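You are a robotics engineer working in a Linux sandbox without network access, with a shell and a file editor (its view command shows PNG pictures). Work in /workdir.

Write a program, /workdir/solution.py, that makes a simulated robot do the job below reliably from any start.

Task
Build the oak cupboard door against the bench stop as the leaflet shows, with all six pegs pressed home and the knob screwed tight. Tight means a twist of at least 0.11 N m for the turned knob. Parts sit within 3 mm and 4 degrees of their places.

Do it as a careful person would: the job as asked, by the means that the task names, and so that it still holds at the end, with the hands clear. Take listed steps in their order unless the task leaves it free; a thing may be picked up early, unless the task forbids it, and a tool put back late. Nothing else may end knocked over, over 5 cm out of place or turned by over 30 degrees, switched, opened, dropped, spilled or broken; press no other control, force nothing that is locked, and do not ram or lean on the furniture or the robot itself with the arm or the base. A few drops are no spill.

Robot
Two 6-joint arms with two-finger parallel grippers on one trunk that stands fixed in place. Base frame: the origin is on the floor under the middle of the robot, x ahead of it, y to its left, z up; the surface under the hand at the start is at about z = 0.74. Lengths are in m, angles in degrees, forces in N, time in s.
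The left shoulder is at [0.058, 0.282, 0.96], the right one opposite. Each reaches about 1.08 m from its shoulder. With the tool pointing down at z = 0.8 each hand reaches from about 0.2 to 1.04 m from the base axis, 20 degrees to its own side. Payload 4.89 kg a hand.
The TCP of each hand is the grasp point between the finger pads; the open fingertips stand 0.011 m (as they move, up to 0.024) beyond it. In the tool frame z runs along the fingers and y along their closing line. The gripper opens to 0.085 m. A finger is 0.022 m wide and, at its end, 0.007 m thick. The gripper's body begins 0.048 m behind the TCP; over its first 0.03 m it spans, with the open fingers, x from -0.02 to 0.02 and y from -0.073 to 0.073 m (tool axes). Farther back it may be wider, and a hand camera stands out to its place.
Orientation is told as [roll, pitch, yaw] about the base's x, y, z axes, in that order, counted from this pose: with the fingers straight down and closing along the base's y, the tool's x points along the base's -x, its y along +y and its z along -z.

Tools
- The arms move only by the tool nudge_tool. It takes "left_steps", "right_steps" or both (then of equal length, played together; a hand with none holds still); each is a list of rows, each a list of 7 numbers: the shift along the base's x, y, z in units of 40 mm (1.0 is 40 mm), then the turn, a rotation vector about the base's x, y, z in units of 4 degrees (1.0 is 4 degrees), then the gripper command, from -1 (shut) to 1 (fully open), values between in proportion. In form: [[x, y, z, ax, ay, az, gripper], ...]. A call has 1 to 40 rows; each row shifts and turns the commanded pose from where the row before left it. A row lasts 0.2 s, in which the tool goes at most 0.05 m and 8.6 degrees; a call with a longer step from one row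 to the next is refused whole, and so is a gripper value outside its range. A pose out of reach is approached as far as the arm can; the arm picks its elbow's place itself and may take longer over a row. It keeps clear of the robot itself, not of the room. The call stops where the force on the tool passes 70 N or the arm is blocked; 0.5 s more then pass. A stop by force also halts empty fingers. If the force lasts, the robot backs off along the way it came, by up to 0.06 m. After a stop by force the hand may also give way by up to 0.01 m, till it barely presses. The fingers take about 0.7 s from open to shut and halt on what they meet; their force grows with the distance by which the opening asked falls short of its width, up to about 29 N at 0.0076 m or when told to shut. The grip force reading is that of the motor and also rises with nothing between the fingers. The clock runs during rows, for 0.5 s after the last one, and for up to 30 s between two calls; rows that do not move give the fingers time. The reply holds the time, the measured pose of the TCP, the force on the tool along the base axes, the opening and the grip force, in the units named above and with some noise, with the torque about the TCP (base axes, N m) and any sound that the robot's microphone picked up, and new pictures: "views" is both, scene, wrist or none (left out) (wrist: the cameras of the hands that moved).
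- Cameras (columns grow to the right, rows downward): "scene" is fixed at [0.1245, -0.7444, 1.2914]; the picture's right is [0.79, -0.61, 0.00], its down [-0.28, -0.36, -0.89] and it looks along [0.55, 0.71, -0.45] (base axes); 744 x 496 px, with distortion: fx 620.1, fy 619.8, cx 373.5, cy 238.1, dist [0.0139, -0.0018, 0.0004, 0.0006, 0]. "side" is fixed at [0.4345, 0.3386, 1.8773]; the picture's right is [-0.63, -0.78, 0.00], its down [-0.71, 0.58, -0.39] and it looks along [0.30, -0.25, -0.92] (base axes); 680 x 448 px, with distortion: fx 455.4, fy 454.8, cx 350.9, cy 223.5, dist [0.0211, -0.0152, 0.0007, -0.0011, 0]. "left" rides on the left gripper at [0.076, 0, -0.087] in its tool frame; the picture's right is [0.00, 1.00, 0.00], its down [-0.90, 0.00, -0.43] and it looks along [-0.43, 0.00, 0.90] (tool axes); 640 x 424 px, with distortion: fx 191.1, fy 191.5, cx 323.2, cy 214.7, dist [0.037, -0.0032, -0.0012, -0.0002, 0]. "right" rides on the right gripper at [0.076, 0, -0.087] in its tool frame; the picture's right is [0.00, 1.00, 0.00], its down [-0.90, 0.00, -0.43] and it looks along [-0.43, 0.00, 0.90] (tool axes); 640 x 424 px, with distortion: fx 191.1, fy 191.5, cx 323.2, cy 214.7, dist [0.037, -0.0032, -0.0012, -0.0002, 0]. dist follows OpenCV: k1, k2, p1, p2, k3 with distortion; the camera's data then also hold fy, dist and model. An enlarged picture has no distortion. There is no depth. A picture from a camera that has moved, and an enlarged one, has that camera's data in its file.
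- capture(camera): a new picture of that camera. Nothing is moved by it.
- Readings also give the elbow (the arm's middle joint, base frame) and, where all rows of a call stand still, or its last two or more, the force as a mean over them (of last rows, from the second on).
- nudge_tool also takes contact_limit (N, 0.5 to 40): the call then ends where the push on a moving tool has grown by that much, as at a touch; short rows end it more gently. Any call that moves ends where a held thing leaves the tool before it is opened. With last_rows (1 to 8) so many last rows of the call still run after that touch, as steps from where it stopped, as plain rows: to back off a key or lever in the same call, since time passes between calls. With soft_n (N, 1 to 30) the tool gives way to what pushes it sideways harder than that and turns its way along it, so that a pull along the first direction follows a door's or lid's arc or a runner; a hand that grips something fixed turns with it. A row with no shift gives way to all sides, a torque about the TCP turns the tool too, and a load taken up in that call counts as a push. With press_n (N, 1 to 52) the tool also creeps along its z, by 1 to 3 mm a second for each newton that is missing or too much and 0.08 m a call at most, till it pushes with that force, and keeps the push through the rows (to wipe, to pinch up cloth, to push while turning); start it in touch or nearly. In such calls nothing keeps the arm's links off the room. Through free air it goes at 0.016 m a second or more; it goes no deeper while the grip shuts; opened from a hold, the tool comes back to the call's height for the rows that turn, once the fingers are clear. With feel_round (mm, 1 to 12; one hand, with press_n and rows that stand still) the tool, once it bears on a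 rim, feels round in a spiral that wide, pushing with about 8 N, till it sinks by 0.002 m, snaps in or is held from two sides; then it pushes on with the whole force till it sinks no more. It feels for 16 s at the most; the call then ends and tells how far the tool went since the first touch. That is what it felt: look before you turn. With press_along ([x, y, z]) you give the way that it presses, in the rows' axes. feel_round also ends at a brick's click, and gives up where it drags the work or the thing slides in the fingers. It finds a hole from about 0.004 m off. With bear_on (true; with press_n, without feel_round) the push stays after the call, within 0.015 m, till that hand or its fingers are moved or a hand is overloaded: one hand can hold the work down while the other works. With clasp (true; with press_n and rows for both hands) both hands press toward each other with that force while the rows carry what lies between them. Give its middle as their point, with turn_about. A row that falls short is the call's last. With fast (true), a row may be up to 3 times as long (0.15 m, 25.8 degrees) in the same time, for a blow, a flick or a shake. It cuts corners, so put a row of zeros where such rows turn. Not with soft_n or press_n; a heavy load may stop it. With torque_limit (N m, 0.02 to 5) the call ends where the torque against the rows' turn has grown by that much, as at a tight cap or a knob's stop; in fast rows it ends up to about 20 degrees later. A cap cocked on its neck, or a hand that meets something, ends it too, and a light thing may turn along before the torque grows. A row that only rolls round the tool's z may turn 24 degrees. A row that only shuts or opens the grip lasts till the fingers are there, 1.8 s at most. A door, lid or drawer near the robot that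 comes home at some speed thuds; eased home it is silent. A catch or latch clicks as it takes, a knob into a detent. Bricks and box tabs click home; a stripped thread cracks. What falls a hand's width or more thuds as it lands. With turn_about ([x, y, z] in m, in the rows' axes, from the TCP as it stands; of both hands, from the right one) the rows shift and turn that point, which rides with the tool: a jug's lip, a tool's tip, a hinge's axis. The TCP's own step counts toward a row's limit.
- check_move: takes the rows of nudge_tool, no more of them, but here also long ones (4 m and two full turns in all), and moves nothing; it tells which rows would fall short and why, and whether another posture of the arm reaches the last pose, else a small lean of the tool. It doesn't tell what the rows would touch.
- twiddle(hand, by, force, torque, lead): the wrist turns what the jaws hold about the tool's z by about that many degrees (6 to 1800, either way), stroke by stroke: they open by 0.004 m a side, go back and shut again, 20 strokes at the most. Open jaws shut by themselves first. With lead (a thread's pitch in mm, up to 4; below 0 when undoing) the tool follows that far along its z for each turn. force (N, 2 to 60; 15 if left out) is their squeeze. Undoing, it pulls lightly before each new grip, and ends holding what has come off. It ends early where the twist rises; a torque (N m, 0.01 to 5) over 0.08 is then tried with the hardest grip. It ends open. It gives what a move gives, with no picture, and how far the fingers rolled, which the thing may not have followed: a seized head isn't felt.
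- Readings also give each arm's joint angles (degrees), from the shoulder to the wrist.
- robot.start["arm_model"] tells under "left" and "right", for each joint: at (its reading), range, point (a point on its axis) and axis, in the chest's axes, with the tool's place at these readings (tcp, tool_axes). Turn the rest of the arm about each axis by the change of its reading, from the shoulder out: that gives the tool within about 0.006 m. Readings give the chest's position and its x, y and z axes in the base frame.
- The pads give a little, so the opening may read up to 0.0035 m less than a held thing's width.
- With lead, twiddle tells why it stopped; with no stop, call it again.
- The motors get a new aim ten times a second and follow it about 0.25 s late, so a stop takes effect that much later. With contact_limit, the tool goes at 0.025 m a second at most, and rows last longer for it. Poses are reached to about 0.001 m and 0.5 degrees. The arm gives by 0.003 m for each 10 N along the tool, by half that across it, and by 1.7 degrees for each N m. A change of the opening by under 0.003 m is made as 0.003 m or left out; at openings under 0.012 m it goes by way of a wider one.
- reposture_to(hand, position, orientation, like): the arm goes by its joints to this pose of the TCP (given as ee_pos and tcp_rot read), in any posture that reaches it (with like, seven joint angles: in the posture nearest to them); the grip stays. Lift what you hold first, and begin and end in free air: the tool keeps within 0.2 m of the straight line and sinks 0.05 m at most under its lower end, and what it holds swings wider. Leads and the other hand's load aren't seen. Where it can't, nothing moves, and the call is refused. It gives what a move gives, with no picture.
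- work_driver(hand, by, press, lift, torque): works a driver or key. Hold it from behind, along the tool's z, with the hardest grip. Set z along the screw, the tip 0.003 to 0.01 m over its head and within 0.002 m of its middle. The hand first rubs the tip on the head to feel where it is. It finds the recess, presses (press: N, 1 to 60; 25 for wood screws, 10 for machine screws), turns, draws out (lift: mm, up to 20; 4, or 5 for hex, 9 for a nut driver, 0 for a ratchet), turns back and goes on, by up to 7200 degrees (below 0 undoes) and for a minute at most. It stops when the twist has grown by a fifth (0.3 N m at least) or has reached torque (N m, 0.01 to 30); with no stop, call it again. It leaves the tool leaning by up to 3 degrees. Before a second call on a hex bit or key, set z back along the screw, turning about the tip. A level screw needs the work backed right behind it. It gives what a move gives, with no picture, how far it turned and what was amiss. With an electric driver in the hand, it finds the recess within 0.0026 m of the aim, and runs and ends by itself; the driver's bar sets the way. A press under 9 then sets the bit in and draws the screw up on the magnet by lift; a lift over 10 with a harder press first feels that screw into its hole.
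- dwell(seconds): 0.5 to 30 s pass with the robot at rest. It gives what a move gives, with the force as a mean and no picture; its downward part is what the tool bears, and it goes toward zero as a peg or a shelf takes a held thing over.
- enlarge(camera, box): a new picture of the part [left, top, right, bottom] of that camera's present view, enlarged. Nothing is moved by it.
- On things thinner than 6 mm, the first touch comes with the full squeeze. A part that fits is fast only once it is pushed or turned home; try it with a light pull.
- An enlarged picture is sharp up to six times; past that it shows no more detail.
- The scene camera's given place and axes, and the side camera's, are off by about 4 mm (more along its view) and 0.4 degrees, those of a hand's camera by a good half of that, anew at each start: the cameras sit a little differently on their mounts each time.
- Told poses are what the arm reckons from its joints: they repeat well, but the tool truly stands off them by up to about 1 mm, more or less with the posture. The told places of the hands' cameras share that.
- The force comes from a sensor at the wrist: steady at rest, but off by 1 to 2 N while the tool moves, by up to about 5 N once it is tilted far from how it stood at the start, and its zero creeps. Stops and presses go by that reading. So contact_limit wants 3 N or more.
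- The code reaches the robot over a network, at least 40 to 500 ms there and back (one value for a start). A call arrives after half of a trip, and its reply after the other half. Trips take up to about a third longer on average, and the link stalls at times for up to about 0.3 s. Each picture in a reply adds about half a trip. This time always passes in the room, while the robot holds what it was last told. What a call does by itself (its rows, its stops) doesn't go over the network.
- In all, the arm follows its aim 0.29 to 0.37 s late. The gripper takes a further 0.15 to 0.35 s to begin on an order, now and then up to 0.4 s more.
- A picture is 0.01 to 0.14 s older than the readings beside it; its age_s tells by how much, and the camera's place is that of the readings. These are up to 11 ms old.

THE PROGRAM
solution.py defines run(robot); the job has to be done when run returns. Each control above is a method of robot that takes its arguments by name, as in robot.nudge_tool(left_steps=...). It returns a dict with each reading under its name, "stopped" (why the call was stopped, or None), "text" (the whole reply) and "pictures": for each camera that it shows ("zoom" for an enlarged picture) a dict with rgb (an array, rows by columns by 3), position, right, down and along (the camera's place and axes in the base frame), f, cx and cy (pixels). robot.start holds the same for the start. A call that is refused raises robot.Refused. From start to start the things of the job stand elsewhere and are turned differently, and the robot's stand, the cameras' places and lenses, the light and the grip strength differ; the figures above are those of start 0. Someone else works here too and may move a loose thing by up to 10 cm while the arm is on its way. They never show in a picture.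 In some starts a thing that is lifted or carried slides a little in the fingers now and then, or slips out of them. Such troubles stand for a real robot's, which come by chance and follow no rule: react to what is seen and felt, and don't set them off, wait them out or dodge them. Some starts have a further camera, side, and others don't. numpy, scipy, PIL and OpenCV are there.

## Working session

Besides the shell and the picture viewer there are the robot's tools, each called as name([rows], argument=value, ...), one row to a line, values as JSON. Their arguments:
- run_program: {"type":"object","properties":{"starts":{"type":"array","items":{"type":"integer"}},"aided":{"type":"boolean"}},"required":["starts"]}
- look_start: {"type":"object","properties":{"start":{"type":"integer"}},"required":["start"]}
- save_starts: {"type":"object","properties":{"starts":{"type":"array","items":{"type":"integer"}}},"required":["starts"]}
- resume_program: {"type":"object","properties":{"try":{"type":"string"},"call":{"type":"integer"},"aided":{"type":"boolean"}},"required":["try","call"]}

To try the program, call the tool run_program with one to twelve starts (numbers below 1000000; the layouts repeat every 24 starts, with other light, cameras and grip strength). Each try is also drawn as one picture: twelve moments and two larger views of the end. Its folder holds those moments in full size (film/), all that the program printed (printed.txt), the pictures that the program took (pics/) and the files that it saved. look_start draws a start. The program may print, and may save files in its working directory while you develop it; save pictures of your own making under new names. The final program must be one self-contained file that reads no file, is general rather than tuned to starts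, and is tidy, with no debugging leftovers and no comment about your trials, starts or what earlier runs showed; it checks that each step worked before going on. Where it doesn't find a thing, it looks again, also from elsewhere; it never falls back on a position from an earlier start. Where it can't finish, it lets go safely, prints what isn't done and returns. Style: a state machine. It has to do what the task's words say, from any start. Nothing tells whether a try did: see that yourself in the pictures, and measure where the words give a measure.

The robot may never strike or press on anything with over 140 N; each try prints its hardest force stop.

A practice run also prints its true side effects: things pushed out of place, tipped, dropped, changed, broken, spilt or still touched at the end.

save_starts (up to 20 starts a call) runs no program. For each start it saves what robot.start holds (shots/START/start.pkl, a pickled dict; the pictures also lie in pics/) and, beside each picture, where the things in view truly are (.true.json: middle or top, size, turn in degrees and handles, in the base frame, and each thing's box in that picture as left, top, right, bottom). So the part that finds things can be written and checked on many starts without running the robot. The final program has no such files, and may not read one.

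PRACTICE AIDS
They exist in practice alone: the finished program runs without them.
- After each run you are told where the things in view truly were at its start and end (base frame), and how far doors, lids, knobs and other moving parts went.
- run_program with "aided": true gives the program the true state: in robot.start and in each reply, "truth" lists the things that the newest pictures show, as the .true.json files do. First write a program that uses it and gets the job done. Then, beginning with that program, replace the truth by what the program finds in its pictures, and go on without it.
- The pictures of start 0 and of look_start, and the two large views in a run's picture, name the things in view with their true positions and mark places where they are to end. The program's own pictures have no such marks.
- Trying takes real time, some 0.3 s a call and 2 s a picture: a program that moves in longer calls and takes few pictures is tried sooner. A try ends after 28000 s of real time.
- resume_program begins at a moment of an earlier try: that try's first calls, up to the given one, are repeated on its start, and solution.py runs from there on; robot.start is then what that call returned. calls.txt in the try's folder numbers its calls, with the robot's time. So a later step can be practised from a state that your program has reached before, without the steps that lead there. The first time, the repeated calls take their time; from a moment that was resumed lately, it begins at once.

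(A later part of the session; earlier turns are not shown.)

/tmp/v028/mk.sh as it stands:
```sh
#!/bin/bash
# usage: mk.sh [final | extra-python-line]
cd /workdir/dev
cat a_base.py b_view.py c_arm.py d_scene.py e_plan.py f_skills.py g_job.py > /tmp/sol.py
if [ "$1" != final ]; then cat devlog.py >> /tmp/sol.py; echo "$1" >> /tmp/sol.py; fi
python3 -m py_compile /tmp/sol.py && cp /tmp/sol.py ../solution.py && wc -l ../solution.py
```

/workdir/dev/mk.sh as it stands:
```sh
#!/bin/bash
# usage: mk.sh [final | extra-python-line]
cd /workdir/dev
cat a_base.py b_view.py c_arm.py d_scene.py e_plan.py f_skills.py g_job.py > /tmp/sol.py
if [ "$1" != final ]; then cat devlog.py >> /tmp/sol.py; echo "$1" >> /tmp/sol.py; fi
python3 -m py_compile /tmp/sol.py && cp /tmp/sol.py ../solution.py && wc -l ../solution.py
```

```bash
cd /workdir/dev; cat b_view.py
```

```text
# ------------------------------------------------------------------ pictures
FULL_GAP = 0.085
FINGER_WIDE, FINGER_THICK = 0.022, 0.007


def finger_tip(gap):
    """How far the fingertips stand beyond the TCP at this opening."""
    return math.sqrt(0.058 ** 2 - (gap / 2 - 0.006) ** 2) - 0.0341


class View:
    """A picture of a hand camera; its pose follows that camera's calibration."""

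    def __init__(self, picture, hand):
        self.rgb = np.asarray(picture["rgb"], np.uint8)
        self.f = float(picture["f"])
        self.centre = np.array([picture["cx"], picture["cy"]], float)
        axes = np.stack([picture["right"], picture["down"], picture["along"]], 1)
        self.told = frame(picture["position"], Rotation.from_matrix(axes).as_matrix())
        self.hand, self.told_tool, self.gap = hand, hand.told_pose, hand.gap

    @property
    def pose(self):
        return frame(self.hand.offset) @ nudged(self.told, self.hand.mount)

    @property
    def tool(self):
        return frame(self.hand.offset) @ self.told_tool

    @property
    def eye(self):
        return self.pose[:3, 3]

    def red(self):
        return cv2.GaussianBlur(self.rgb[..., 0].astype(np.float32), (0, 0), 0.8)

    def tint(self):
        """Two measures of colour that shading leaves alone: how purple and how warm."""
        r, g, b = cv2.split(np.log(cv2.GaussianBlur(self.rgb.astype(np.float32), (0, 0), 1.0) + 4))
        return np.dstack([r + b - 2 * g, r - b])

    def redness(self):
        """About 150 on the walnut of pegs and knob, 100 on oak and 0 on the bench."""
        return 200 * (self.tint - self.hand.bench_tint).sum(-1)

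    def shade(self):
        """Like redness, but higher where it is dark: walnut in the gripper's shadow has no colour."""
        light = cv2.GaussianBlur(self.rgb[..., 1].astype(np.float32), (0, 0), 0.8) / self.hand.bench_light
        return np.maximum(self.redness - 70 * np.log(np.maximum(light, 0.5)), 700 * (0.62 - np.maximum(light, 0.3)))

    def materials(self):
        """Masks of the bench, the lit upper faces of oak, walnut and white paper."""
        purple, warm = cv2.split(self.tint - self.hand.bench_tint)
        bench = (np.abs(purple) < 0.11) & (np.abs(warm) < 0.2) & (self.red > 20)
        light = self.red / np.median(self.red[bench] if bench.any() else self.red)
        masks = {"bench": bench,
                 "oak": (warm > 0.3) & (purple < 0.16) & (light > 1.55),
                 "walnut": (purple > 0.1) & (self.redness > 118) & (light < 1.9) & (self.red > 25),
                 "paper": (purple > 0.11) & (np.abs(warm) < 0.25) & (light > 1.45)}
        return {name: mask.astype(np.float32) for name, mask in masks.items()}

    def project(self, points):
        local = apply(inverse(self.pose), points)
        return self.f * local[..., :2] / np.maximum(local[..., 2:], 1e-3) + self.centre

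    def inside(self, pixels, margin=2):
        rows, columns = self.rgb.shape[:2]
        return ((pixels[..., 0] > margin) & (pixels[..., 0] < columns - 1 - margin)
                & (pixels[..., 1] > margin) & (pixels[..., 1] < rows - 1 - margin))

    def behind_gripper(self, points):
        to_tool = inverse(self.tool)
        local, eye = apply(to_tool, points), apply(to_tool, self.eye)
        hidden = np.zeros(local.shape[:-1], bool)
        for x in (0.0125, 0.0, -0.0125):
            share = (eye[0] - x) / np.maximum(eye[0] - local[..., 0], 1e-6)
            out = np.abs(eye[1] + share * (local[..., 1] - eye[1])) - self.gap / 2
            up = finger_tip(self.gap) - (eye[2] + share * (local[..., 2] - eye[2]))
            finger = (up > -0.002) & (out > -0.002) & (out < 0.010 + 1.5 * np.maximum(up - 0.012, 0))
            hidden |= (share < 1) & (finger | (up > np.where(out > -0.002, 0.035, 0.05)))
        return hidden


def sample(image, pixels):
    """The image's values at a table of pixels."""
    return cv2.remap(image, np.clip(pixels, -9, 9999).astype(np.float32), None, cv2.INTER_LINEAR,
                     borderMode=cv2.BORDER_REPLICATE)


def paint(image, pixels, value):
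    """Fills the convex hull of the pixels."""
    corners = cv2.convexHull(np.round(np.clip(pixels, -9999, 9999) * 16).astype(np.int32))
    cv2.fillConvexPoly(image, corners, value, shift=4)


class Outline:
    """Named points on a part's edges, with each edge's direction and its way to the dark side."""

    def __init__(self, points, tangents, normals, names):
        self.points = np.array(points, float)
        self.tangents = np.broadcast_to(tangents, self.points.shape)
        self.normals = np.broadcast_to(normals, self.points.shape)
        self.names = np.broadcast_to(names, len(self.points))

    def arrays(self):
        return self.points, self.tangents, self.normals, self.names

    def __add__(self, other):
        return Outline(*map(np.concatenate, zip(self.arrays(), other.arrays())))

    def where(self, keep):
        return Outline(*(a[keep] for a in self.arrays()))


def edge(name, start, end, z, step=0.0015):
    """A straight level edge; the bright face lies to its left."""
    start, end = np.array([*start, z]), np.array([*end, z])
    count = max(4, int(length(end - start) / step))
    tangent = unit(end - start)
    return Outline(np.linspace(start, end, count + 2)[1:-1], tangent, np.cross(tangent, UP), name)


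def ring(name, u, v, z, radius, sign):
    ways = np.array([heading(a) for a in range(0, 360, 15)])
    return Outline(np.array([u, v, z]) + radius * ways, np.cross(UP, ways), sign * ways, name)


def long_sides(span, width=WIDTH, z=THICK, step=0.003):
    u, v = span / 2, width / 2
    return edge("right", (-u, -v), (u, -v), z, step) + edge("left", (u, v), (-u, v), z, step)


def ends(span, width=WIDTH, z=THICK):
    u, v = span / 2, width / 2
    return edge("front", (u, -v), (u, v), z) + edge("back", (-u, v), (-u, -v), z)


class Oak:
    """The shape of an oak part: its x runs along it, from its middle on the bench."""
    layer, material, blur, least_redness = "red", "oak", 0.0006, 50

    def __init__(self, body, width, height, edges, extra=(), holes=(), hole_top=THICK):
        self.body, self.width, self.height, self.rim = body, width, height, edges
        self.edges = sum((ring("hole", u, v, hole_top, HOLE_R, -1) for u, v in holes), edges)
        self.boxes = [((-body / 2, -width / 2, 0), (body / 2, width / 2, height)), *extra]
        self.points = np.concatenate([cloud(low, high, 0.012) for low, high in self.boxes])
        self.core = cloud((0.01 - body / 2, -0.004, height), (body / 2 - 0.01, 0.004, height), 0.01)

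    def outline(self, eye):
        """The edges that the part's own body does not hide from the eye."""
        points = self.edges.points
        rise = (self.height - points[:, 2]) / (eye[2] - points[:, 2])
        crossing = points + rise[:, None] * (eye - points)
        return self.edges.where((points[:, 2] > self.height - 0.002)
                                | (np.abs(crossing[:, 0]) > self.body / 2 + 0.001))


class Turned:
    """The shape of a peg or the knob: its x runs from the middle of its head to its foot."""
    material, blur, least_redness = "walnut", 0.0009, 110

    def __init__(self, layer="redness", **profiles):
        self.layer = layer
        ways = np.roll([heading(a) for a in range(0, 360, 12)], 1, axis=1)
        self.pieces = {name: np.concatenate([(x, 0, 0) + r * ways for x, r in profile])
                       for name, profile in profiles.items()}
        self.points = np.concatenate(list(self.pieces.values()))[::3]
        self.boxes = [(points.min(0), points.max(0)) for points in self.pieces.values()]
        self.crown, self.foot = self.points[:, 0].min(), self.points[:, 0].max()
        self.width = 2 * max(r for _, r in profiles["head"])
        self.core = np.linspace((self.crown + 0.004, 0, 0), (self.foot - 0.006, 0, 0), 8)
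        self.rim = self.outline(UP)

    def outline(self, eye):
        """The silhouette from the eye."""
        screen = np.linalg.svd(eye[None])[2][1:].T

        def shown(points):
            return (1e3 * (points - eye) @ screen / ((eye - points) @ unit(eye))[:, None]).astype(np.float32)

        hulls = {name: points[cv2.convexHull(shown(points), returnPoints=False)[:, 0]]
                 for name, points in self.pieces.items()}
        parts = []
        for name, hull in hulls.items():
            loop = np.vstack([hull, hull[:1]])
            run = np.r_[0, np.cumsum(length(np.diff(shown(loop), axis=0)))]
            steps = np.linspace(0, run[-1], 60, endpoint=False)
            points = np.stack([np.interp(steps, run, loop[:, k]) for k in range(3)], 1)
            tangents = unit(np.roll(points, -1, 0) - np.roll(points, 1, 0))
            normals = unit(np.cross(tangents, points - eye))
            normals *= np.sign(np.sum(normals * (points - hull.mean(0)), 1))[:, None]
            others = [shown(h) for key, h in hulls.items() if key != name]
            free = [all(cv2.pointPolygonTest(h, p.tolist(), True) < -6 for h in others) for p in shown(points)]
            parts.append(Outline(points, tangents, normals, name).where(free))
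        return sum(parts[1:], parts[0])


def tongues(span, wide, low=THICK - TENON_TOP, high=TENON_TOP):
    return [((-span / 2, -wide / 2, low), (span / 2, wide / 2, high))]


def on_edge(body, span, wide):
    """The shape of a rail or board that stands on a long side."""
    top = (WIDTH + wide) / 2
    return Oak(body, THICK, WIDTH, long_sides(body - 0.004, THICK, WIDTH) + ends(span, 0.006, top),
               tongues(span, 0.007, WIDTH - top, top))


PEG_PROFILE = {"head": [(-0.008, 0.0047), (-0.0065, 0.0066), (0.008, 0.0066)],
               "stem": [(0.008, 0.0042), (0.023, 0.0042), (0.028, 0.0024)]}
KNOB_PROFILE = {"head": [(-0.0093, 0.004), (-0.008, 0.0088), (-0.004, 0.0138), (0.0034, 0.0138), (0.01, 0.0074)],
                "stem": [(0.01, 0.0074), (0.02, 0.0074)]}
SHAPES = {
    # A stile's mortises open to its right side.
    "stile": Oak(STILE_LEN, WIDTH, THICK, long_sides(STILE_LEN, step=0.005) + ends(STILE_LEN),
                 [((STUD_AT - 0.003, -0.003, THICK), (STUD_AT + 0.003, 0.003, THICK + 0.009))],
                 [(k * PITCH, HOLE_IN - WIDTH / 2) for k in (-1, 0, 1)]),
    "rack": Oak(RACK_LEN, RACK_WIDE, 0.023,
                long_sides(RACK_LEN, RACK_WIDE, 0.023) + ends(RACK_LEN, RACK_WIDE, 0.023)),
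    "rail": Oak(RAIL_BODY, WIDTH, THICK, long_sides(RAIL_BODY) + ends(RAIL_LEN, TENON_WIDE - 0.005, TENON_TOP),
                tongues(RAIL_LEN, TENON_WIDE), [(k * (RAIL_BODY / 2 + HOLE_IN), 0) for k in (-1, 1)], TENON_TOP),
    "board": Oak(BOARD_BODY, WIDTH, THICK, long_sides(BOARD_BODY - 0.003, WIDTH - 0.001, THICK - 0.0005, 0.002)
                 + ends(BOARD_LEN, WIDTH - 0.006, TENON_TOP), tongues(BOARD_LEN, WIDTH)),
    "peg": Turned(**PEG_PROFILE),
    "knob": Turned(**KNOB_PROFILE),
}
PEG_HEAD = Turned(head=PEG_PROFILE["head"])
IN_HAND = {"peg": Turned("shade", **PEG_PROFILE), "knob": Turned("shade", **KNOB_PROFILE)}
ON_EDGE = {"rail": on_edge(RAIL_BODY, RAIL_LEN, TENON_WIDE), "board": on_edge(BOARD_BODY, BOARD_LEN, WIDTH)}


class Edges:
    """For each point of a shape's outline, the nearby pixel where the picture drops most."""

    def __init__(self, view, shape, pose, reach):
        outline = shape.outline(apply(inverse(pose), view.eye))
        points = apply(pose, outline.points)
        at = view.project(points)
        shown = view.inside(at, 4) & ~view.behind_gripper(points)
        self.view, self.outline = view, outline.where(shown)
        points, at = points[shown], at[shown]
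        tangent = unit(view.project(points + 1e-4 * self.outline.tangents @ pose[:3, :3].T) - at)
        outward = (view.project(points + 1e-4 * self.outline.normals @ pose[:3, :3].T) - at) / 1e-4
        across = tangent[:, ::-1] * (1, -1)
        stretch = np.sum(outward * across, 1)
        self.across, self.stretch = across * np.sign(stretch)[:, None], np.abs(stretch) + 1e-6
        self.pixel, self.good = at, np.zeros(len(at), bool)
        if len(at):
            self.search(getattr(view, shape.layer), tangent, np.clip(reach * self.stretch, 2.5, 80))

    def search(self, image, tangent, span):
        steps = np.arange(-2 * math.ceil(span.max()) - 4, 2 * math.ceil(span.max()) + 5) / 2
        line = self.pixel[:, None] + steps[None, :, None] * self.across[:, None]
        profile = sum(sample(image, line + k * tangent[:, None]) for k in (-1, 0, 1)) / 3
        drop = -ndimage.gaussian_filter1d(profile, 1.5, axis=1, order=1)
        near = np.abs(steps)[None] / span[:, None]
        crest = (near <= 1) & (drop >= ndimage.maximum_filter1d(drop, 3, axis=1)) & self.view.inside(line)
        score = drop * (1 - 0.35 * near ** 2) * crest
        best, index = np.clip(score.argmax(1), 1, len(steps) - 2), np.arange(len(span))
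        before, peak, after = (drop[index, best + k] for k in (-1, 0, 1))
        fraction = 0.5 * (before - after) / np.minimum(before - 2 * peak + after, -1e-6)
        inner = profile[index, np.maximum(best - 6, 0)]
        self.good = crest[index, best] & (peak > 0.8 + 0.012 * inner)
        self.pixel = self.pixel + (steps[best] + 0.5 * np.clip(fraction, -1, 1))[:, None] * self.across

    def misfit(self, pose):
        """How far each outline point lies from its edge in the picture, in metres."""
        at = self.view.project(apply(pose, self.outline.points))
        return np.sum((at - self.pixel) * self.across, 1) / self.stretch


def robust_solve(residuals, spread, scale, start):
    """Least squares that ignores outliers; an unknown with a spread of 0 stays as it is."""
    spread, x = np.asarray(spread, float), np.array(start, float)
    free = np.flatnonzero(spread)
    for _ in range(5):
        r = residuals(x)
        jacobian = np.stack([(residuals(x + 1e-3 * spread * np.eye(len(x))[k]) - r) / 1e-3
                             for k in free], 1)
        weight = 1 / (1 + (r / scale) ** 2) ** 2 / scale ** 2
        normal = jacobian.T @ (jacobian * weight[:, None]) + np.eye(len(free))
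        slope = jacobian.T @ (r * weight) + x[free] / spread[free]
        x[free] -= np.linalg.solve(normal, slope) * spread[free]
    return x


LEVEL = (0.01, 0.01, 0, 0, 0, 10)
STANDING = (0.01, 0.01, 0, 0, 0, 0)
ANY_WAY = (0.005, 0.005, 0.003, 5, 5, 5)
IN_FINGERS = (0.001, 0.0003, 0.001, 1, 10, 1)


class Fit:
    """A shape moved onto the edges in the pictures, and how much of it matches there."""

    def __init__(self, views, shape, pose, reach=0.005, spread=LEVEL, axes=np.eye(3)):
        change = np.zeros(6)
        for limit in (reach, reach, max(reach / 2, 0.0015), 0.0015, 0.0015):
            found = [Edges(view, shape, nudged(pose, change, axes), limit) for view in views]
            if sum(f.good.sum() for f in found) < 10:
                break
            change = robust_solve(
                lambda x: np.concatenate([f.misfit(nudged(pose, x, axes))[f.good] for f in found]),
                spread, limit / 2, change)
        self.shape, self.pose = shape, nudged(pose, change, axes)
        self.names = np.concatenate([f.outline.names for f in found])
        self.hit = np.concatenate([
            f.good & (np.abs(f.misfit(self.pose)) < np.maximum(shape.blur, 1.2 / f.stretch)) for f in found])

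    def share(self, *names):
        chosen = np.isin(self.names, names) if names else np.ones(len(self.names), bool)
        return float(self.hit[chosen].mean()) if chosen.sum() >= 4 else 0.0


def calibrate(hand, views, shape, pose):
    """Finds how the hand's camera is mounted, from views of one part; gives that part's fit."""
    change = np.r_[hand.mount, np.zeros(6)]

    def misfits(x):
        hand.mount = x[:6]
        return np.concatenate([f.misfit(nudged(pose, x[6:]))[f.good] for f in found])

    for reach in (0.009, 0.007, 0.004, 0.002, 0.001):
        found = [Edges(view, shape, nudged(pose, change[6:]), reach) for view in views]
        change = robust_solve(misfits, (0.005,) * 3 + (0.5,) * 3 + (0.02, 0.02, 0.003, 0, 0, 5), reach / 2, change)
        hand.mount = change[:6]
    return Fit(views, shape, nudged(pose, change[6:]), 0.0015)
```

View /tmp/a.png

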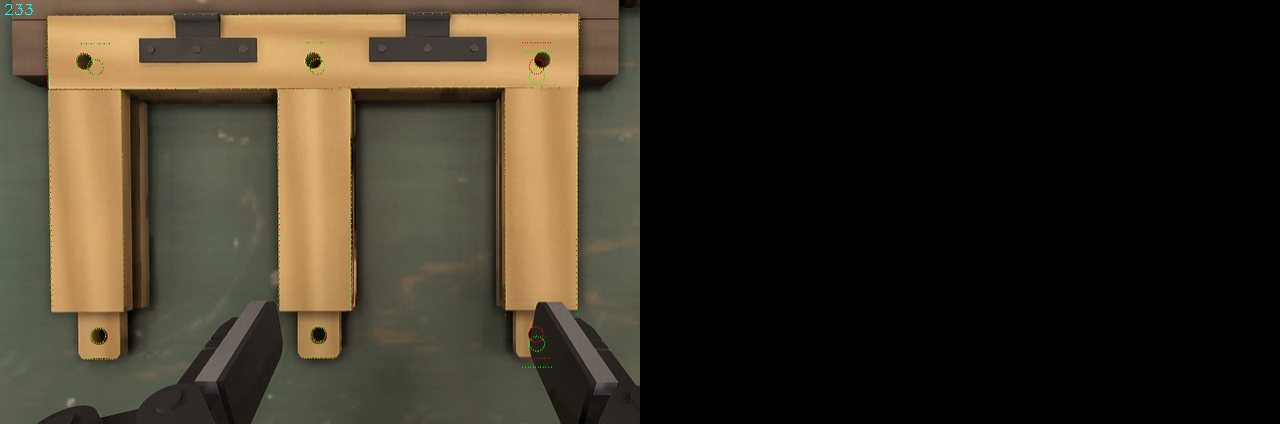

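```bash
cd /workdir/dev; ./mk.sh final; cd ..; python3 -m pyflakes solution.py 2>&1 | head; grep -n -i "open(\|pickle\|import \|truth\|devlog\|\.pkl\|imread\|imwrite\|trial\|start [0-9]\|debug\|todo\|sleep" solution.py; echo ---; grep -n "#" solution.py | grep -v '# -----' | cut -c1-150; echo ---; grep -n "print(" solution.py; awk 'length>120' solution.py | wc -l; md5sum solution.py; cp solution.py dev/v035/solution_final.py
```

```text
2193 ../solution.py
python3.13: No module named pyflakes
8:import collections
9:import contextlib
10:import copy
11:import enum
12:import functools
13:import itertools
14:import math
16:import cv2
17:import numpy as np
18:from scipy import ndimage
19:from scipy.spatial.transform import Rotation
---
23:BENCH = 0.74                # height of the bench top
24:THICK = 0.021               # thickness of stiles, rails and boards
26:WIDTH = 0.040               # their common width
27:TENON_TOP = 0.014           # upper face of tenons and tongues, over the bench
28:PITCH = 0.125               # from rail to rail
29:HOLE_IN = 0.015             # from a joint's face to its peg hole
32:STUD_AT = -0.0625           # the knob's stud, along the closing stile
35:STILE_SEAT = (-RAIL_BODY - WIDTH / 2, 0.0, 90.0)    # the closing stile's x, y and yaw in the door
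38:PEG_HOME = TOP + 0.017      # a peg's crown when it is pressed home
39:HOME_WITHIN = 0.0017        # how near its seat a part has to be seen
41:FIRST_TURN = 140            # how far the knob is turned before the fingers first open
355:    # A stile's mortises open to its right side.
538:        self.mount = np.zeros(6)            # how the camera sits off its told place
539:        self.offset = np.zeros(3)           # how the tool stands off its told place
543:        self.heard_snap = False             # in the latest call
784:        self.doubted = []                   # places where a close look did not find the part expected
1105:HOVER = 0.045               # how far over a grip the hand stops to look
1106:DOOR_DEEP = 0.225           # the room in front of the hinge stile that the work needs
1107:MAKESHIFT = 2.0             # the cost of a grip that will only do for laying a part aside
1109:SHOVE_ATTITUDES = ((0, 0), (180, 0), (90, 0), (-90, 0), (90, 35), (-90, 35), (180, 30), (180, 45))   # yaw, tilt
1110:ROLL_CONTACTS = ((-0.011, 0), (0.011, 0), *itertools.product((0, -0.005, 0.005), (0, -15, 15)))       # aside, lean
1194:        self.failed = []                    # aims that led to trouble, to be tried last
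1416:        self.holding = None                 # the grip, while a hand holds a part
1417:        self.last_aim = None                # the hand and the aim of the latest errand
1758:        # One picture tells little of small errors, so these are followed only in part.
1793:        finally:                            # it sticks in its hole, and would lift the door
1813:        # The arm gives, so the depth of the aim sets the force; it gives outwards too, which is made up for.
1835:        finally:                            # once it may be on its thread, it must not be carried off
1896:        self.mishaps = (Trouble, robot.Refused, ValueError, cv2.error)     # the last two: a useless picture
2069:        # A groove has to face each neighbouring lane, and no other way.
---
1914:                print(f"{state.value}: {trouble}")
1917:            print("The door is built.")
1951:        print("Not done:", "; ".join(step.value for step in STEPS[STEPS.index(self.step):]))
1975:            print("Looking again for:", ", ".join(missing))
0
d97fc2c6d30efaf0847e3968125f2abb  solution.py
```

run_program(starts=[500016,500017,500018,500019,500020,500021,500022,500023,500024,500025,500026,500027])

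```text
start 500016: the program ran to its end; ended at 1051 s after 431 calls; force stops 0; side effects: none; picture: runs/037_start500016/film.png
truly, at the start (base frame, m): closing stile middle [0.544, 0.102, 0.755], turned 91.0 degrees; end rail middle [0.676, 0.403, 0.75], turned -6.0 degrees; middle rail middle [0.686, 0.007, 0.75], turned -59.0 degrees; end rail middle [0.897, 0.421, 0.75], turned 10.0 degrees; tongued board middle [0.57, -0.21, 0.75], turned 174.0 degrees; tongued board middle [0.566, -0.334, 0.75], turned -141.0 degrees; tongued board middle [0.658, -0.135, 0.75], turned 87.0 degrees; tongued board middle [0.685, -0.285, 0.75], turned -110.0 degrees; tongued board middle [0.73, -0.157, 0.75], turned -87.0 degrees; tongued board middle [0.883, -0.37, 0.75], turned -29.0 degrees; joint peg middle [0.745, 0.424, 0.747], turned 65.0 degrees; joint peg middle [0.853, 0.239, 0.747], turned -71.0 degrees; joint peg middle [0.779, 0.295, 0.762], turned -90.0 degrees; joint peg middle [0.821, 0.385, 0.762], turned -90.0 degrees; joint peg middle [0.821, 0.34, 0.762], turned -90.0 degrees; joint peg middle [0.915, 0.289, 0.747], turned 35.0 degrees
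truly, at the end (base frame, m): closing stile middle [0.669, 0.051, 0.755], turned 90.0 degrees; end rail middle [0.75, 0.176, 0.75], turned -90.0 degrees; middle rail middle [0.75, 0.051, 0.75], turned -90.0 degrees; end rail middle [0.75, -0.074, 0.75], turned 90.0 degrees; tongued board middle [0.789, -0.012, 0.75], turned 90.0 degrees; tongued board middle [0.709, -0.011, 0.75], turned 90.0 degrees; tongued board middle [0.75, 0.114, 0.75], turned 90.0 degrees; tongued board middle [0.749, -0.011, 0.75], turned -90.0 degrees; tongued board middle [0.79, 0.113, 0.75], turned -90.0 degrees; tongued board middle [0.71, 0.114, 0.75], turned -90.0 degrees; joint peg middle [0.674, -0.074, 0.76], turned 58.0 degrees; joint peg middle [0.674, 0.176, 0.76], turned -59.0 degrees; joint peg middle [0.826, 0.05, 0.76], turned -90.0 degrees; joint peg middle [0.674, 0.051, 0.76], turned -90.0 degrees; joint peg middle [0.826, 0.175, 0.76], turned -90.0 degrees; joint peg middle [0.826, -0.075, 0.76], turned 73.0 degrees
The door is built.

start 500017: the program ran to its end; ended at 1251 s after 482 calls; force stops 0; side effects: none; picture: runs/037_start500017/film.png
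truly, at the start (base frame, m): closing stile middle [0.695, -0.008, 0.755], turned -163.0 degrees; end rail middle [0.753, 0.114, 0.75], turned -88.0 degrees; middle rail middle [0.673, 0.242, 0.75], turned -92.0 degrees; end rail middle [0.648, 0.363, 0.75], turned 69.0 degrees; tongued board middle [0.629, -0.145, 0.75], turned 105.0 degrees; tongued board middle [0.616, -0.392, 0.75], turned 31.0 degrees; tongued board middle [0.722, -0.241, 0.75], turned -94.0 degrees; tongued board middle [0.723, -0.407, 0.75], turned 95.0 degrees; tongued board middle [0.805, -0.278, 0.75], turned 104.0 degrees; tongued board middle [0.885, -0.427, 0.75], turned 130.0 degrees; joint peg middle [0.828, 0.394, 0.747], turned 91.0 degrees; joint peg middle [0.829, 0.29, 0.762], turned -90.0 degrees; joint peg middle [0.838, 0.174, 0.747], turned 171.0 degrees; joint peg middle [0.964, 0.387, 0.747], turned -51.0 degrees; joint peg middle [0.993, 0.309, 0.747], turned -55.0 degrees; joint peg middle [0.871, 0.245, 0.762], turned -90.0 degrees
truly, at the end (base frame, m): closing stile middle [0.719, -0.001, 0.755], turned 90.0 degrees; end rail middle [0.8, 0.124, 0.75], turned -90.0 degrees; middle rail middle [0.8, -0.001, 0.75], turned -90.0 degrees; end rail middle [0.8, -0.126, 0.75], turned 90.0 degrees; tongued board middle [0.841, -0.063, 0.75], turned 90.0 degrees; tongued board middle [0.761, -0.064, 0.75], turned -90.0 degrees; tongued board middle [0.84, 0.062, 0.75], turned -90.0 degrees; tongued board middle [0.8, 0.062, 0.75], turned 90.0 degrees; tongued board middle [0.801, -0.063, 0.75], turned 90.0 degrees; tongued board middle [0.76, 0.061, 0.75], turned 90.0 degrees; joint peg middle [0.724, 0.124, 0.76], turned 80.0 degrees; joint peg middle [0.876, 0.124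, 0.76], turned -90.0 degrees; joint peg middle [0.724, -0.126, 0.76], turned 176.0 degrees; joint peg middle [0.724, -0.001, 0.76], turned 39.0 degrees; joint peg middle [0.876, -0.126, 0.76], turned 101.0 degrees; joint peg middle [0.876, -0.001, 0.76], turned -50.0 degrees
the rails in the hinge stile: the rail is not where it was
the rails in the hinge stile: the rail is not home
The door is built.

start 500018: the program ran to its end; ended at 1067 s after 462 calls; force stops 0; side effects: none; picture: runs/037_start500018/film.png
truly, at the start (base frame, m): closing stile middle [0.454, 0.017, 0.755], turned -95.0 degrees; end rail middle [0.543, 0.304, 0.75], turned -96.0 degrees; middle rail middle [0.595, 0.093, 0.75], turned -79.0 degrees; end rail middle [0.487, 0.462, 0.75], turned 28.0 degrees; tongued board middle [0.442, -0.246, 0.75], turned -87.0 degrees; tongued board middle [0.478, -0.384, 0.75], turned -111.0 degrees; tongued board middle [0.607, -0.111, 0.75], turned -89.0 degrees; tongued board middle [0.582, -0.397, 0.75], turned -131.0 degrees; tongued board middle [0.66, -0.254, 0.75], turned -5.0 degrees; tongued board middle [0.751, -0.417, 0.75], turned -66.0 degrees; joint peg middle [0.629, 0.242, 0.747], turned -4.0 degrees; joint peg middle [0.679, 0.29, 0.762], turned -90.0 degrees; joint peg middle [0.783, 0.164, 0.747], turned 115.0 degrees; joint peg middle [0.839, 0.323, 0.747], turned 53.0 degrees; joint peg middle [0.956, 0.234, 0.747], turned -33.0 degrees; joint peg middle [0.639, 0.16, 0.747], turned -170.0 degrees
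truly, at the end (base frame, m): closing stile middle [0.569, 0.0, 0.755], turned 90.0 degrees; end rail middle [0.65, 0.124, 0.75], turned -90.0 degrees; middle rail middle [0.65, 0.0, 0.75], turned -90.0 degrees; end rail middle [0.65, -0.125, 0.75], turned 90.0 degrees; tongued board middle [0.69, 0.062, 0.75], turned -90.0 degrees; tongued board middle [0.65, 0.062, 0.75], turned -90.0 degrees; tongued board middle [0.69, -0.063, 0.75], turned -90.0 degrees; tongued board middle [0.61, -0.063, 0.75], turned -90.0 degrees; tongued board middle [0.65, -0.063, 0.75], turned -90.0 degrees; tongued board middle [0.61, 0.062, 0.75], turned -90.0 degrees; joint peg middle [0.726, 0.124, 0.76], turned 41.0 degrees; joint peg middle [0.726, -0.001, 0.76], turned -91.0 degrees; joint peg middle [0.574, -0.125, 0.76], turned 1.0 degrees; joint peg middle [0.574, 0.0, 0.76], turned 52.0 degrees; joint peg middle [0.574, 0.125, 0.76], turned -61.0 degrees; joint peg middle [0.726, -0.126, 0.76], turned 176.0 degrees
The door is built.

start 500019: the program ran to its end; ended at 1151 s after 434 calls; force stops 0; side effects: none; picture: runs/037_start500019/film.png
truly, at the start (base frame, m): closing stile middle [0.597, -0.047, 0.755], turned 88.0 degrees; end rail middle [0.738, 0.209, 0.75], turned 10.0 degrees; middle rail middle [0.76, -0.097, 0.75], turned -144.0 degrees; end rail middle [0.708, 0.402, 0.75], turned -66.0 degrees; tongued board middle [0.62, -0.334, 0.75], turned -123.0 degrees; tongued board middle [0.644, -0.556, 0.75], turned 81.0 degrees; tongued board middle [0.71, -0.267, 0.75], turned -90.0 degrees; tongued board middle [0.728, -0.523, 0.75], turned -71.0 degrees; tongued board middle [0.833, -0.298, 0.75], turned 144.0 degrees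; tongued board middle [0.901, -0.472, 0.75], turned 79.0 degrees; joint peg middle [0.829, 0.285, 0.762], turned -90.0 degrees; joint peg middle [0.829, 0.24, 0.762], turned -90.0 degrees; joint peg middle [0.676, 0.119, 0.747], turned -53.0 degrees; joint peg middle [0.88, 0.349, 0.747], turned 178.0 degrees; joint peg middle [0.934, 0.224, 0.747], turned 52.0 degrees; joint peg middle [0.761, 0.019, 0.747], turned -153.0 degrees
truly, at the end (base frame, m): closing stile middle [0.719, -0.049, 0.755], turned 90.0 degrees; end rail middle [0.8, -0.175, 0.75], turned 90.0 degrees; middle rail middle [0.8, -0.05, 0.75], turned 90.0 degrees; end rail middle [0.8, 0.075, 0.75], turned -90.0 degrees; tongued board middle [0.8, -0.112, 0.75], turned -90.0 degrees; tongued board middle [0.76, 0.013, 0.75], turned 90.0 degrees; tongued board middle [0.84, -0.113, 0.75], turned -90.0 degrees; tongued board middle [0.76, -0.112, 0.75], turned -90.0 degrees; tongued board middle [0.84, 0.012, 0.75], turned 90.0 degrees; tongued board middle [0.8, 0.013, 0.75], turned 90.0 degrees; joint peg middle [0.724, -0.049, 0.76], turned -91.0 degrees; joint peg middle [0.876, 0.075, 0.76], turned -90.0 degrees; joint peg middle [0.876, -0.175, 0.76], turned -162.0 degrees; joint peg middle [0.724, -0.174, 0.76], turned 163.0 degrees; joint peg middle [0.724, 0.076, 0.76], turned 59.0 degrees; joint peg middle [0.876, -0.05, 0.76], turned 120.0 degrees
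The door is built.

start 500020: the program ran to its end; ended at 1320 s after 507 calls; force stops 0; side effects: none; picture: runs/037_start500020/film.png
truly, at the start (base frame, m): closing stile middle [0.62, 0.046, 0.755], turned 91.0 degrees; end rail middle [0.603, 0.466, 0.75], turned -11.0 degrees; middle rail middle [0.746, 0.022, 0.75], turned 44.0 degrees; end rail middle [0.806, 0.535, 0.75], turned -5.0 degrees; tongued board middle [0.615, -0.232, 0.75], turned 130.0 degrees; tongued board middle [0.663, -0.493, 0.75], turned 95.0 degrees; tongued board middle [0.718, -0.208, 0.75], turned -84.0 degrees; tongued board middle [0.678, -0.362, 0.75], turned 60.0 degrees; tongued board middle [0.858, -0.172, 0.75], turned -81.0 degrees; tongued board middle [0.805, -0.302, 0.75], turned 99.0 degrees; joint peg middle [0.829, 0.385, 0.762], turned -90.0 degrees; joint peg middle [0.757, 0.328, 0.747], turned -134.0 degrees; joint peg middle [0.693, 0.177, 0.747], turned -171.0 degrees; joint peg middle [1.069, 0.286, 0.747], turned 116.0 degrees; joint peg middle [1.012, 0.318, 0.747], turned 112.0 degrees; joint peg middle [0.822, 0.135, 0.747], turned 120.0 degrees
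truly, at the end (base frame, m): closing stile middle [0.719, 0.052, 0.755], turned 90.0 degrees; end rail middle [0.8, -0.074, 0.75], turned 90.0 degrees; middle rail middle [0.8, 0.051, 0.75], turned 90.0 degrees; end rail middle [0.8, 0.176, 0.75], turned -90.0 degrees; tongued board middle [0.799, -0.011, 0.75], turned 90.0 degrees; tongued board middle [0.76, 0.115, 0.75], turned 89.0 degrees; tongued board middle [0.839, -0.011, 0.75], turned -90.0 degrees; tongued board middle [0.759, -0.01, 0.75], turned 90.0 degrees; tongued board middle [0.84, 0.114, 0.75], turned -91.0 degrees; tongued board middle [0.8, 0.114, 0.75], turned 90.0 degrees; joint peg middle [0.876, 0.051, 0.76], turned -90.0 degrees; joint peg middle [0.724, 0.052, 0.76], turned -140.0 degrees; joint peg middle [0.876, 0.176, 0.76], turned -177.0 degrees; joint peg middle [0.724, -0.073, 0.76], turned 53.0 degrees; joint peg middle [0.724, 0.177, 0.76], turned 94.0 degrees; joint peg middle [0.876, -0.074, 0.76], turned 127.0 degrees
the rails in the hinge stile: the rail is not where it was
The door is built.

start 500021: the program ran to its end; ended at 1021 s after 436 calls; force stops 0; side effects: none; picture: runs/037_start500021/film.png
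truly, at the start (base frame, m): closing stile middle [0.482, 0.089, 0.755], turned 91.0 degrees; end rail middle [0.639, 0.024, 0.75], turned 157.0 degrees; middle rail middle [0.572, 0.326, 0.75], turned -69.0 degrees; end rail middle [0.579, 0.504, 0.75], turned -36.0 degrees; tongued board middle [0.52, -0.195, 0.75], turned 86.0 degrees; tongued board middle [0.59, -0.493, 0.75], turned 79.0 degrees; tongued board middle [0.599, -0.183, 0.75], turned -70.0 degrees; tongued board middle [0.582, -0.327, 0.75], turned -83.0 degrees; tongued board middle [0.708, -0.242, 0.75], turned -84.0 degrees; tongued board middle [0.82, -0.372, 0.75], turned -30.0 degrees; joint peg middle [0.701, 0.443, 0.747], turned 23.0 degrees; joint peg middle [0.705, 0.325, 0.762], turned -99.0 degrees; joint peg middle [0.698, 0.28, 0.762], turned -99.0 degrees; joint peg middle [0.766, 0.43, 0.747], turned -128.0 degrees; joint peg middle [0.747, 0.318, 0.762], turned -99.0 degrees; joint peg middle [0.815, 0.296, 0.747], turned -170.0 degrees
truly, at the end (base frame, m): closing stile middle [0.619, 0.05, 0.755], turned 90.0 degrees; end rail middle [0.7, -0.075, 0.75], turned 90.0 degrees; middle rail middle [0.7, 0.051, 0.75], turned -90.0 degrees; end rail middle [0.7, 0.175, 0.75], turned -90.0 degrees; tongued board middle [0.74, 0.113, 0.75], turned 90.0 degrees; tongued board middle [0.66, 0.113, 0.75], turned 90.0 degrees; tongued board middle [0.741, -0.012, 0.75], turned -90.0 degrees; tongued board middle [0.7, 0.113, 0.75], turned -90.0 degrees; tongued board middle [0.701, -0.012, 0.75], turned -90.0 degrees; tongued board middle [0.661, -0.012, 0.75], turned -90.0 degrees; joint peg middle [0.624, 0.05, 0.76], turned 20.0 degrees; joint peg middle [0.776, 0.176, 0.76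], turned -100.0 degrees; joint peg middle [0.776, 0.051, 0.76], turned -99.0 degrees; joint peg middle [0.624, 0.175, 0.76], turned -120.0 degrees; joint peg middle [0.776, -0.074, 0.76], turned -100.0 degrees; joint peg middle [0.624, -0.075, 0.76], turned -150.0 degrees
the boards in their grooves: stopped in row 7 (right hand): the held thing left the tool; the commanded pose is now the measured one
The door is built.

start 500022: the program ran to its end; ended at 1259 s after 543 calls; force stops 0; side effects: none; picture: runs/037_start500022/film.png
truly, at the start (base frame, m): closing stile middle [0.496, 0.115, 0.755], turned 95.0 degrees; end rail middle [0.637, 0.584, 0.75], turned -88.0 degrees; middle rail middle [0.653, 0.116, 0.75], turned -42.0 degrees; end rail middle [0.577, 0.335, 0.75], turned 76.0 degrees; tongued board middle [0.473, -0.137, 0.75], turned -87.0 degrees; tongued board middle [0.605, -0.377, 0.75], turned 2.0 degrees; tongued board middle [0.598, -0.078, 0.75], turned 60.0 degrees; tongued board middle [0.567, -0.223, 0.75], turned 65.0 degrees; tongued board middle [0.764, -0.143, 0.75], turned -82.0 degrees; tongued board middle [0.791, -0.365, 0.75], turned -139.0 degrees; joint peg middle [0.729, 0.435, 0.762], turned -90.0 degrees; joint peg middle [0.689, 0.452, 0.747], turned -118.0 degrees; joint peg middle [0.729, 0.345, 0.762], turned -90.0 degrees; joint peg middle [0.858, 0.454, 0.747], turned 61.0 degrees; joint peg middle [0.823, 0.392, 0.747], turned -130.0 degrees; joint peg middle [0.935, 0.383, 0.747], turned -99.0 degrees
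truly, at the end (base frame, m): closing stile middle [0.619, 0.099, 0.755], turned 90.0 degrees; end rail middle [0.7, -0.026, 0.75], turned 90.0 degrees; middle rail middle [0.7, 0.099, 0.75], turned -90.0 degrees; end rail middle [0.7, 0.224, 0.75], turned -90.0 degrees; tongued board middle [0.701, 0.037, 0.75], turned -90.0 degrees; tongued board middle [0.661, 0.037, 0.75], turned -90.0 degrees; tongued board middle [0.741, 0.037, 0.75], turned 90.0 degrees; tongued board middle [0.701, 0.162, 0.75], turned 90.0 degrees; tongued board middle [0.741, 0.162, 0.75], turned -90.0 degrees; tongued board middle [0.661, 0.162, 0.75], turned -90.0 degrees; joint peg middle [0.776, -0.026, 0.76], turned -90.0 degrees; joint peg middle [0.624, -0.026, 0.76], turned -84.0 degrees; joint peg middle [0.776, 0.099, 0.76], turned -90.0 degrees; joint peg middle [0.776, 0.224, 0.76], turned 63.0 degrees; joint peg middle [0.624, 0.224, 0.76], turned -121.0 degrees; joint peg middle [0.624, 0.099, 0.76], turned 58.0 degrees
calibrating the cameras: the left camera could not be calibrated
the rails in the hinge stile: stopped in row 12 (left hand): the held thing left the tool; the commanded pose is now the measured one
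The door is built.

start 500023: the program ran to its end; ended at 1309 s after 532 calls; force stops 0; side effects: none; picture: runs/037_start500023/film.png
truly, at the start (base frame, m): closing stile middle [0.492, 0.023, 0.755], turned 92.0 degrees; end rail middle [0.568, 0.341, 0.75], turned -86.0 degrees; middle rail middle [0.589, 0.256, 0.75], turned -94.0 degrees; end rail middle [0.661, 0.51, 0.75], turned -74.0 degrees; tongued board middle [0.514, -0.211, 0.75], turned -163.0 degrees; tongued board middle [0.549, -0.369, 0.75], turned -98.0 degrees; tongued board middle [0.718, 0.004, 0.75], turned -92.0 degrees; tongued board middle [0.626, -0.36, 0.75], turned -102.0 degrees; tongued board middle [0.667, -0.173, 0.75], turned 73.0 degrees; tongued board middle [0.721, -0.338, 0.75], turned -110.0 degrees; joint peg middle [0.687, 0.381, 0.747], turned -110.0 degrees; joint peg middle [0.729, 0.34, 0.762], turned -90.0 degrees; joint peg middle [0.625, 0.107, 0.747], turned 144.0 degrees; joint peg middle [0.786, 0.431, 0.747], turned 155.0 degrees; joint peg middle [0.942, 0.334, 0.747], turned 34.0 degrees; joint peg middle [0.826, 0.306, 0.747], turned -26.0 degrees
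truly, at the end (base frame, m): closing stile middle [0.619, 0.051, 0.755], turned 90.0 degrees; end rail middle [0.7, 0.176, 0.75], turned -90.0 degrees; middle rail middle [0.7, 0.051, 0.75], turned -90.0 degrees; end rail middle [0.7, -0.074, 0.75], turned 90.0 degrees; tongued board middle [0.74, 0.114, 0.75], turned 90.0 degrees; tongued board middle [0.7, -0.012, 0.75], turned -90.0 degrees; tongued board middle [0.7, 0.113, 0.75], turned 90.0 degrees; tongued board middle [0.66, 0.114, 0.75], turned -90.0 degrees; tongued board middle [0.74, -0.012, 0.75], turned 90.0 degrees; tongued board middle [0.66, -0.011, 0.75], turned -90.0 degrees; joint peg middle [0.624, 0.176, 0.76], turned -99.0 degrees; joint peg middle [0.776, 0.051, 0.76], turned -91.0 degrees; joint peg middle [0.624, 0.051, 0.76], turned 60.0 degrees; joint peg middle [0.624, -0.074, 0.76], turned 127.0 degrees; joint peg middle [0.776, -0.074, 0.76], turned 50.0 degrees; joint peg middle [0.776, 0.176, 0.76], turned -45.0 degrees
the rails in the hinge stile: the rail is not home
the rails in the hinge stile: the peg is not where it was
the boards in their grooves: stopped in row 6 (right hand): the held thing left the tool; the commanded pose is now the measured one
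The door is built.

start 500024: the program ran to its end; ended at 1010 s after 437 calls; force stops 0; side effects: none; picture: runs/037_start500024/film.png
truly, at the start (base frame, m): closing stile middle [0.565, 0.061, 0.755], turned -74.0 degrees; end rail middle [0.606, 0.306, 0.75], turned -109.0 degrees; middle rail middle [0.72, 0.056, 0.75], turned -42.0 degrees; end rail middle [0.64, 0.494, 0.75], turned 155.0 degrees; tongued board middle [0.583, -0.183, 0.75], turned -107.0 degrees; tongued board middle [0.571, -0.384, 0.75], turned -99.0 degrees; tongued board middle [0.678, -0.252, 0.75], turned -90.0 degrees; tongued board middle [0.684, -0.442, 0.75], turned 109.0 degrees; tongued board middle [0.756, -0.222, 0.75], turned -72.0 degrees; tongued board middle [0.819, -0.335, 0.75], turned -148.0 degrees; joint peg middle [0.794, 0.481, 0.747], turned -59.0 degrees; joint peg middle [0.709, 0.382, 0.747], turned -3.0 degrees; joint peg middle [0.779, 0.295, 0.762], turned -90.0 degrees; joint peg middle [0.915, 0.416, 0.747], turned -157.0 degrees; joint peg middle [0.86, 0.419, 0.747], turned 98.0 degrees; joint peg middle [0.75, 0.19, 0.747], turned 84.0 degrees
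truly, at the end (base frame, m): closing stile middle [0.669, 0.051, 0.755], turned 90.0 degrees; end rail middle [0.75, 0.176, 0.75], turned -90.0 degrees; middle rail middle [0.75, 0.05, 0.75], turned -90.0 degrees; end rail middle [0.75, -0.074, 0.75], turned 90.0 degrees; tongued board middle [0.79, -0.012, 0.75], turned -90.0 degrees; tongued board middle [0.75, 0.113, 0.75], turned -90.0 degrees; tongued board middle [0.79, 0.113, 0.75], turned -90.0 degrees; tongued board middle [0.71, -0.012, 0.75], turned 90.0 degrees; tongued board middle [0.75, -0.012, 0.75], turned -90.0 degrees; tongued board middle [0.71, 0.113, 0.75], turned 90.0 degrees; joint peg middle [0.674, 0.051, 0.76], turned -80.0 degrees; joint peg middle [0.826, 0.175, 0.76], turned 60.0 degrees; joint peg middle [0.826, 0.05, 0.76], turned -90.0 degrees; joint peg middle [0.674, -0.074, 0.76], turned -164.0 degrees; joint peg middle [0.674, 0.176, 0.76], turned 99.0 degrees; joint peg middle [0.826, -0.075, 0.76], turned 160.0 degrees
The door is built.

start 500025: the program ran to its end; ended at 1193 s after 529 calls; force stops 0; side effects: none; picture: runs/037_start500025/film.png
truly, at the start (base frame, m): closing stile middle [0.741, -0.024, 0.755], turned 93.0 degrees; end rail middle [0.686, 0.267, 0.75], turned -145.0 degrees; middle rail middle [0.604, 0.065, 0.75], turned 20.0 degrees; end rail middle [0.731, 0.534, 0.75], turned 28.0 degrees; tongued board middle [0.614, -0.208, 0.75], turned 52.0 degrees; tongued board middle [0.675, -0.36, 0.75], turned 131.0 degrees; tongued board middle [0.718, -0.242, 0.75], turned -89.0 degrees; tongued board middle [0.872, -0.511, 0.75], turned 21.0 degrees; tongued board middle [0.833, -0.219, 0.75], turned 103.0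 degrees; tongued board middle [0.949, -0.339, 0.75], turned 145.0 degrees; joint peg middle [0.952, 0.434, 0.747], turned -35.0 degrees; joint peg middle [0.933, 0.165, 0.747], turned -56.0 degrees; joint peg middle [0.828, 0.173, 0.747], turned 51.0 degrees; joint peg middle [0.84, 0.388, 0.747], turned -66.0 degrees; joint peg middle [1.07, 0.207, 0.747], turned -64.0 degrees; joint peg middle [0.908, 0.249, 0.747], turned -38.0 degrees
truly, at the end (base frame, m): closing stile middle [0.719, -0.001, 0.755], turned 90.0 degrees; end rail middle [0.8, 0.125, 0.75], turned -90.0 degrees; middle rail middle [0.8, 0.0, 0.75], turned 90.0 degrees; end rail middle [0.8, -0.125, 0.75], turned 90.0 degrees; tongued board middle [0.84, -0.062, 0.75], turned 90.0 degrees; tongued board middle [0.8, 0.062, 0.75], turned 90.0 degrees; tongued board middle [0.84, 0.063, 0.75], turned -90.0 degrees; tongued board middle [0.76, 0.062, 0.75], turned -90.0 degrees; tongued board middle [0.8, -0.063, 0.75], turned 90.0 degrees; tongued board middle [0.76, -0.063, 0.75], turned 90.0 degrees; joint peg middle [0.876, 0.125, 0.76], turned 79.0 degrees; joint peg middle [0.724, -0.001, 0.76], turned -82.0 degrees; joint peg middle [0.876, 0.0, 0.76], turned 97.0 degrees; joint peg middle [0.876, -0.125, 0.76], turned 100.0 degrees; joint peg middle [0.724, 0.124, 0.76], turned -75.0 degrees; joint peg middle [0.724, -0.126, 0.76], turned -58.0 degrees
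the rails in the hinge stile: stopped in row 9 (left hand): the held thing left the tool; the commanded pose is now the measured one
the boards in their grooves: stopped in row 5 (right hand): the held thing left the tool; the commanded pose is now the measured one
The door is built.

start 500026: the program ran to its end; ended at 1040 s after 436 calls; force stops 0; side effects: none; picture: runs/037_start500026/film.png
truly, at the start (base frame, m): closing stile middle [0.52, 0.138, 0.755], turned -63.0 degrees; end rail middle [0.528, 0.346, 0.75], turned 91.0 degrees; middle rail middle [0.857, 0.351, 0.75], turned 22.0 degrees; end rail middle [0.486, 0.441, 0.75], turned -69.0 degrees; tongued board middle [0.498, -0.074, 0.75], turned -97.0 degrees; tongued board middle [0.483, -0.295, 0.75], turned -78.0 degrees; tongued board middle [0.57, -0.186, 0.75], turned -97.0 degrees; tongued board middle [0.576, -0.363, 0.75], turned -173.0 degrees; tongued board middle [0.624, -0.098, 0.75], turned -1.0 degrees; tongued board middle [0.781, -0.265, 0.75], turned -166.0 degrees; joint peg middle [0.726, 0.534, 0.747], turned -176.0 degrees; joint peg middle [0.64, 0.423, 0.747], turned -19.0 degrees; joint peg middle [0.678, 0.293, 0.762], turned -93.0 degrees; joint peg middle [0.739, 0.447, 0.747], turned -118.0 degrees; joint peg middle [0.723, 0.336, 0.762], turned -93.0 degrees; joint peg middle [0.72, 0.291, 0.762], turned -93.0 degrees
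truly, at the end (base frame, m): closing stile middle [0.569, 0.049, 0.755], turned 90.0 degrees; end rail middle [0.65, -0.076, 0.75], turned 90.0 degrees; middle rail middle [0.65, 0.049, 0.75], turned 90.0 degrees; end rail middle [0.65, 0.174, 0.75], turned -90.0 degrees; tongued board middle [0.691, -0.014, 0.75], turned -90.0 degrees; tongued board middle [0.61, 0.111, 0.75], turned -90.0 degrees; tongued board middle [0.651, -0.014, 0.75], turned -90.0 degrees; tongued board middle [0.65, 0.111, 0.75], turned 90.0 degrees; tongued board middle [0.69, 0.112, 0.75], turned -90.0 degrees; tongued board middle [0.611, -0.014, 0.75], turned 90.0 degrees; joint peg middle [0.574, -0.076, 0.76], turned -180.0 degrees; joint peg middle [0.574, 0.049, 0.76], turned -20.0 degrees; joint peg middle [0.726, -0.076, 0.76], turned -93.0 degrees; joint peg middle [0.574, 0.174, 0.76], turned -119.0 degrees; joint peg middle [0.726, 0.174, 0.76], turned -93.0 degrees; joint peg middle [0.726, 0.049, 0.76], turned -94.0 degrees
the boards in their grooves: the board is not where it was
The door is built.

start 500027: the program ran to its end; ended at 982 s after 437 calls; force stops 0; side effects: none; picture: runs/037_start500027/film.png
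truly, at the start (base frame, m): closing stile middle [0.454, -0.087, 0.755], turned 92.0 degrees; end rail middle [0.519, 0.19, 0.75], turned -98.0 degrees; middle rail middle [0.594, 0.007, 0.75], turned 27.0 degrees; end rail middle [0.638, 0.429, 0.75], turned 54.0 degrees; tongued board middle [0.486, -0.304, 0.75], turned 127.0 degrees; tongued board middle [0.493, -0.463, 0.75], turned -103.0 degrees; tongued board middle [0.637, -0.149, 0.75], turned -28.0 degrees; tongued board middle [0.582, -0.379, 0.75], turned -90.0 degrees; tongued board middle [0.686, -0.266, 0.75], turned -82.0 degrees; tongued board middle [0.671, -0.468, 0.75], turned -118.0 degrees; joint peg middle [0.665, 0.319, 0.762], turned -91.0 degrees; joint peg middle [0.664, 0.274, 0.762], turned -91.0 degrees; joint peg middle [0.81, 0.087, 0.747], turned 58.0 degrees; joint peg middle [0.783, 0.282, 0.747], turned 151.0 degrees; joint peg middle [0.893, 0.122, 0.747], turned -20.0 degrees; joint peg middle [0.763, 0.141, 0.747], turned -142.0 degrees
truly, at the end (base frame, m): closing stile middle [0.569, -0.049, 0.755], turned 90.0 degrees; end rail middle [0.65, 0.075, 0.75], turned -90.0 degrees; middle rail middle [0.65, -0.05, 0.75], turned 90.0 degrees; end rail middle [0.65, -0.175, 0.75], turned 90.0 degrees; tongued board middle [0.69, 0.012, 0.75], turned 90.0 degrees; tongued board middle [0.609, -0.112, 0.75], turned -90.0 degrees; tongued board middle [0.689, -0.113, 0.75], turned -90.0 degrees; tongued board middle [0.65, 0.013, 0.75], turned -90.0 degrees; tongued board middle [0.649, -0.112, 0.75], turned -90.0 degrees; tongued board middle [0.61, 0.013, 0.75], turned -90.0 degrees; joint peg middle [0.726, -0.175, 0.76], turned -91.0 degrees; joint peg middle [0.726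, -0.05, 0.76], turned -91.0 degrees; joint peg middle [0.574, -0.049, 0.76], turned 79.0 degrees; joint peg middle [0.574, -0.174, 0.76], turned 160.0 degrees; joint peg middle [0.574, 0.076, 0.76], turned -20.0 degrees; joint peg middle [0.726, 0.075, 0.76], turned -140.0 degrees
the rails in the hinge stile: the board is not where it was
The door is built.
```

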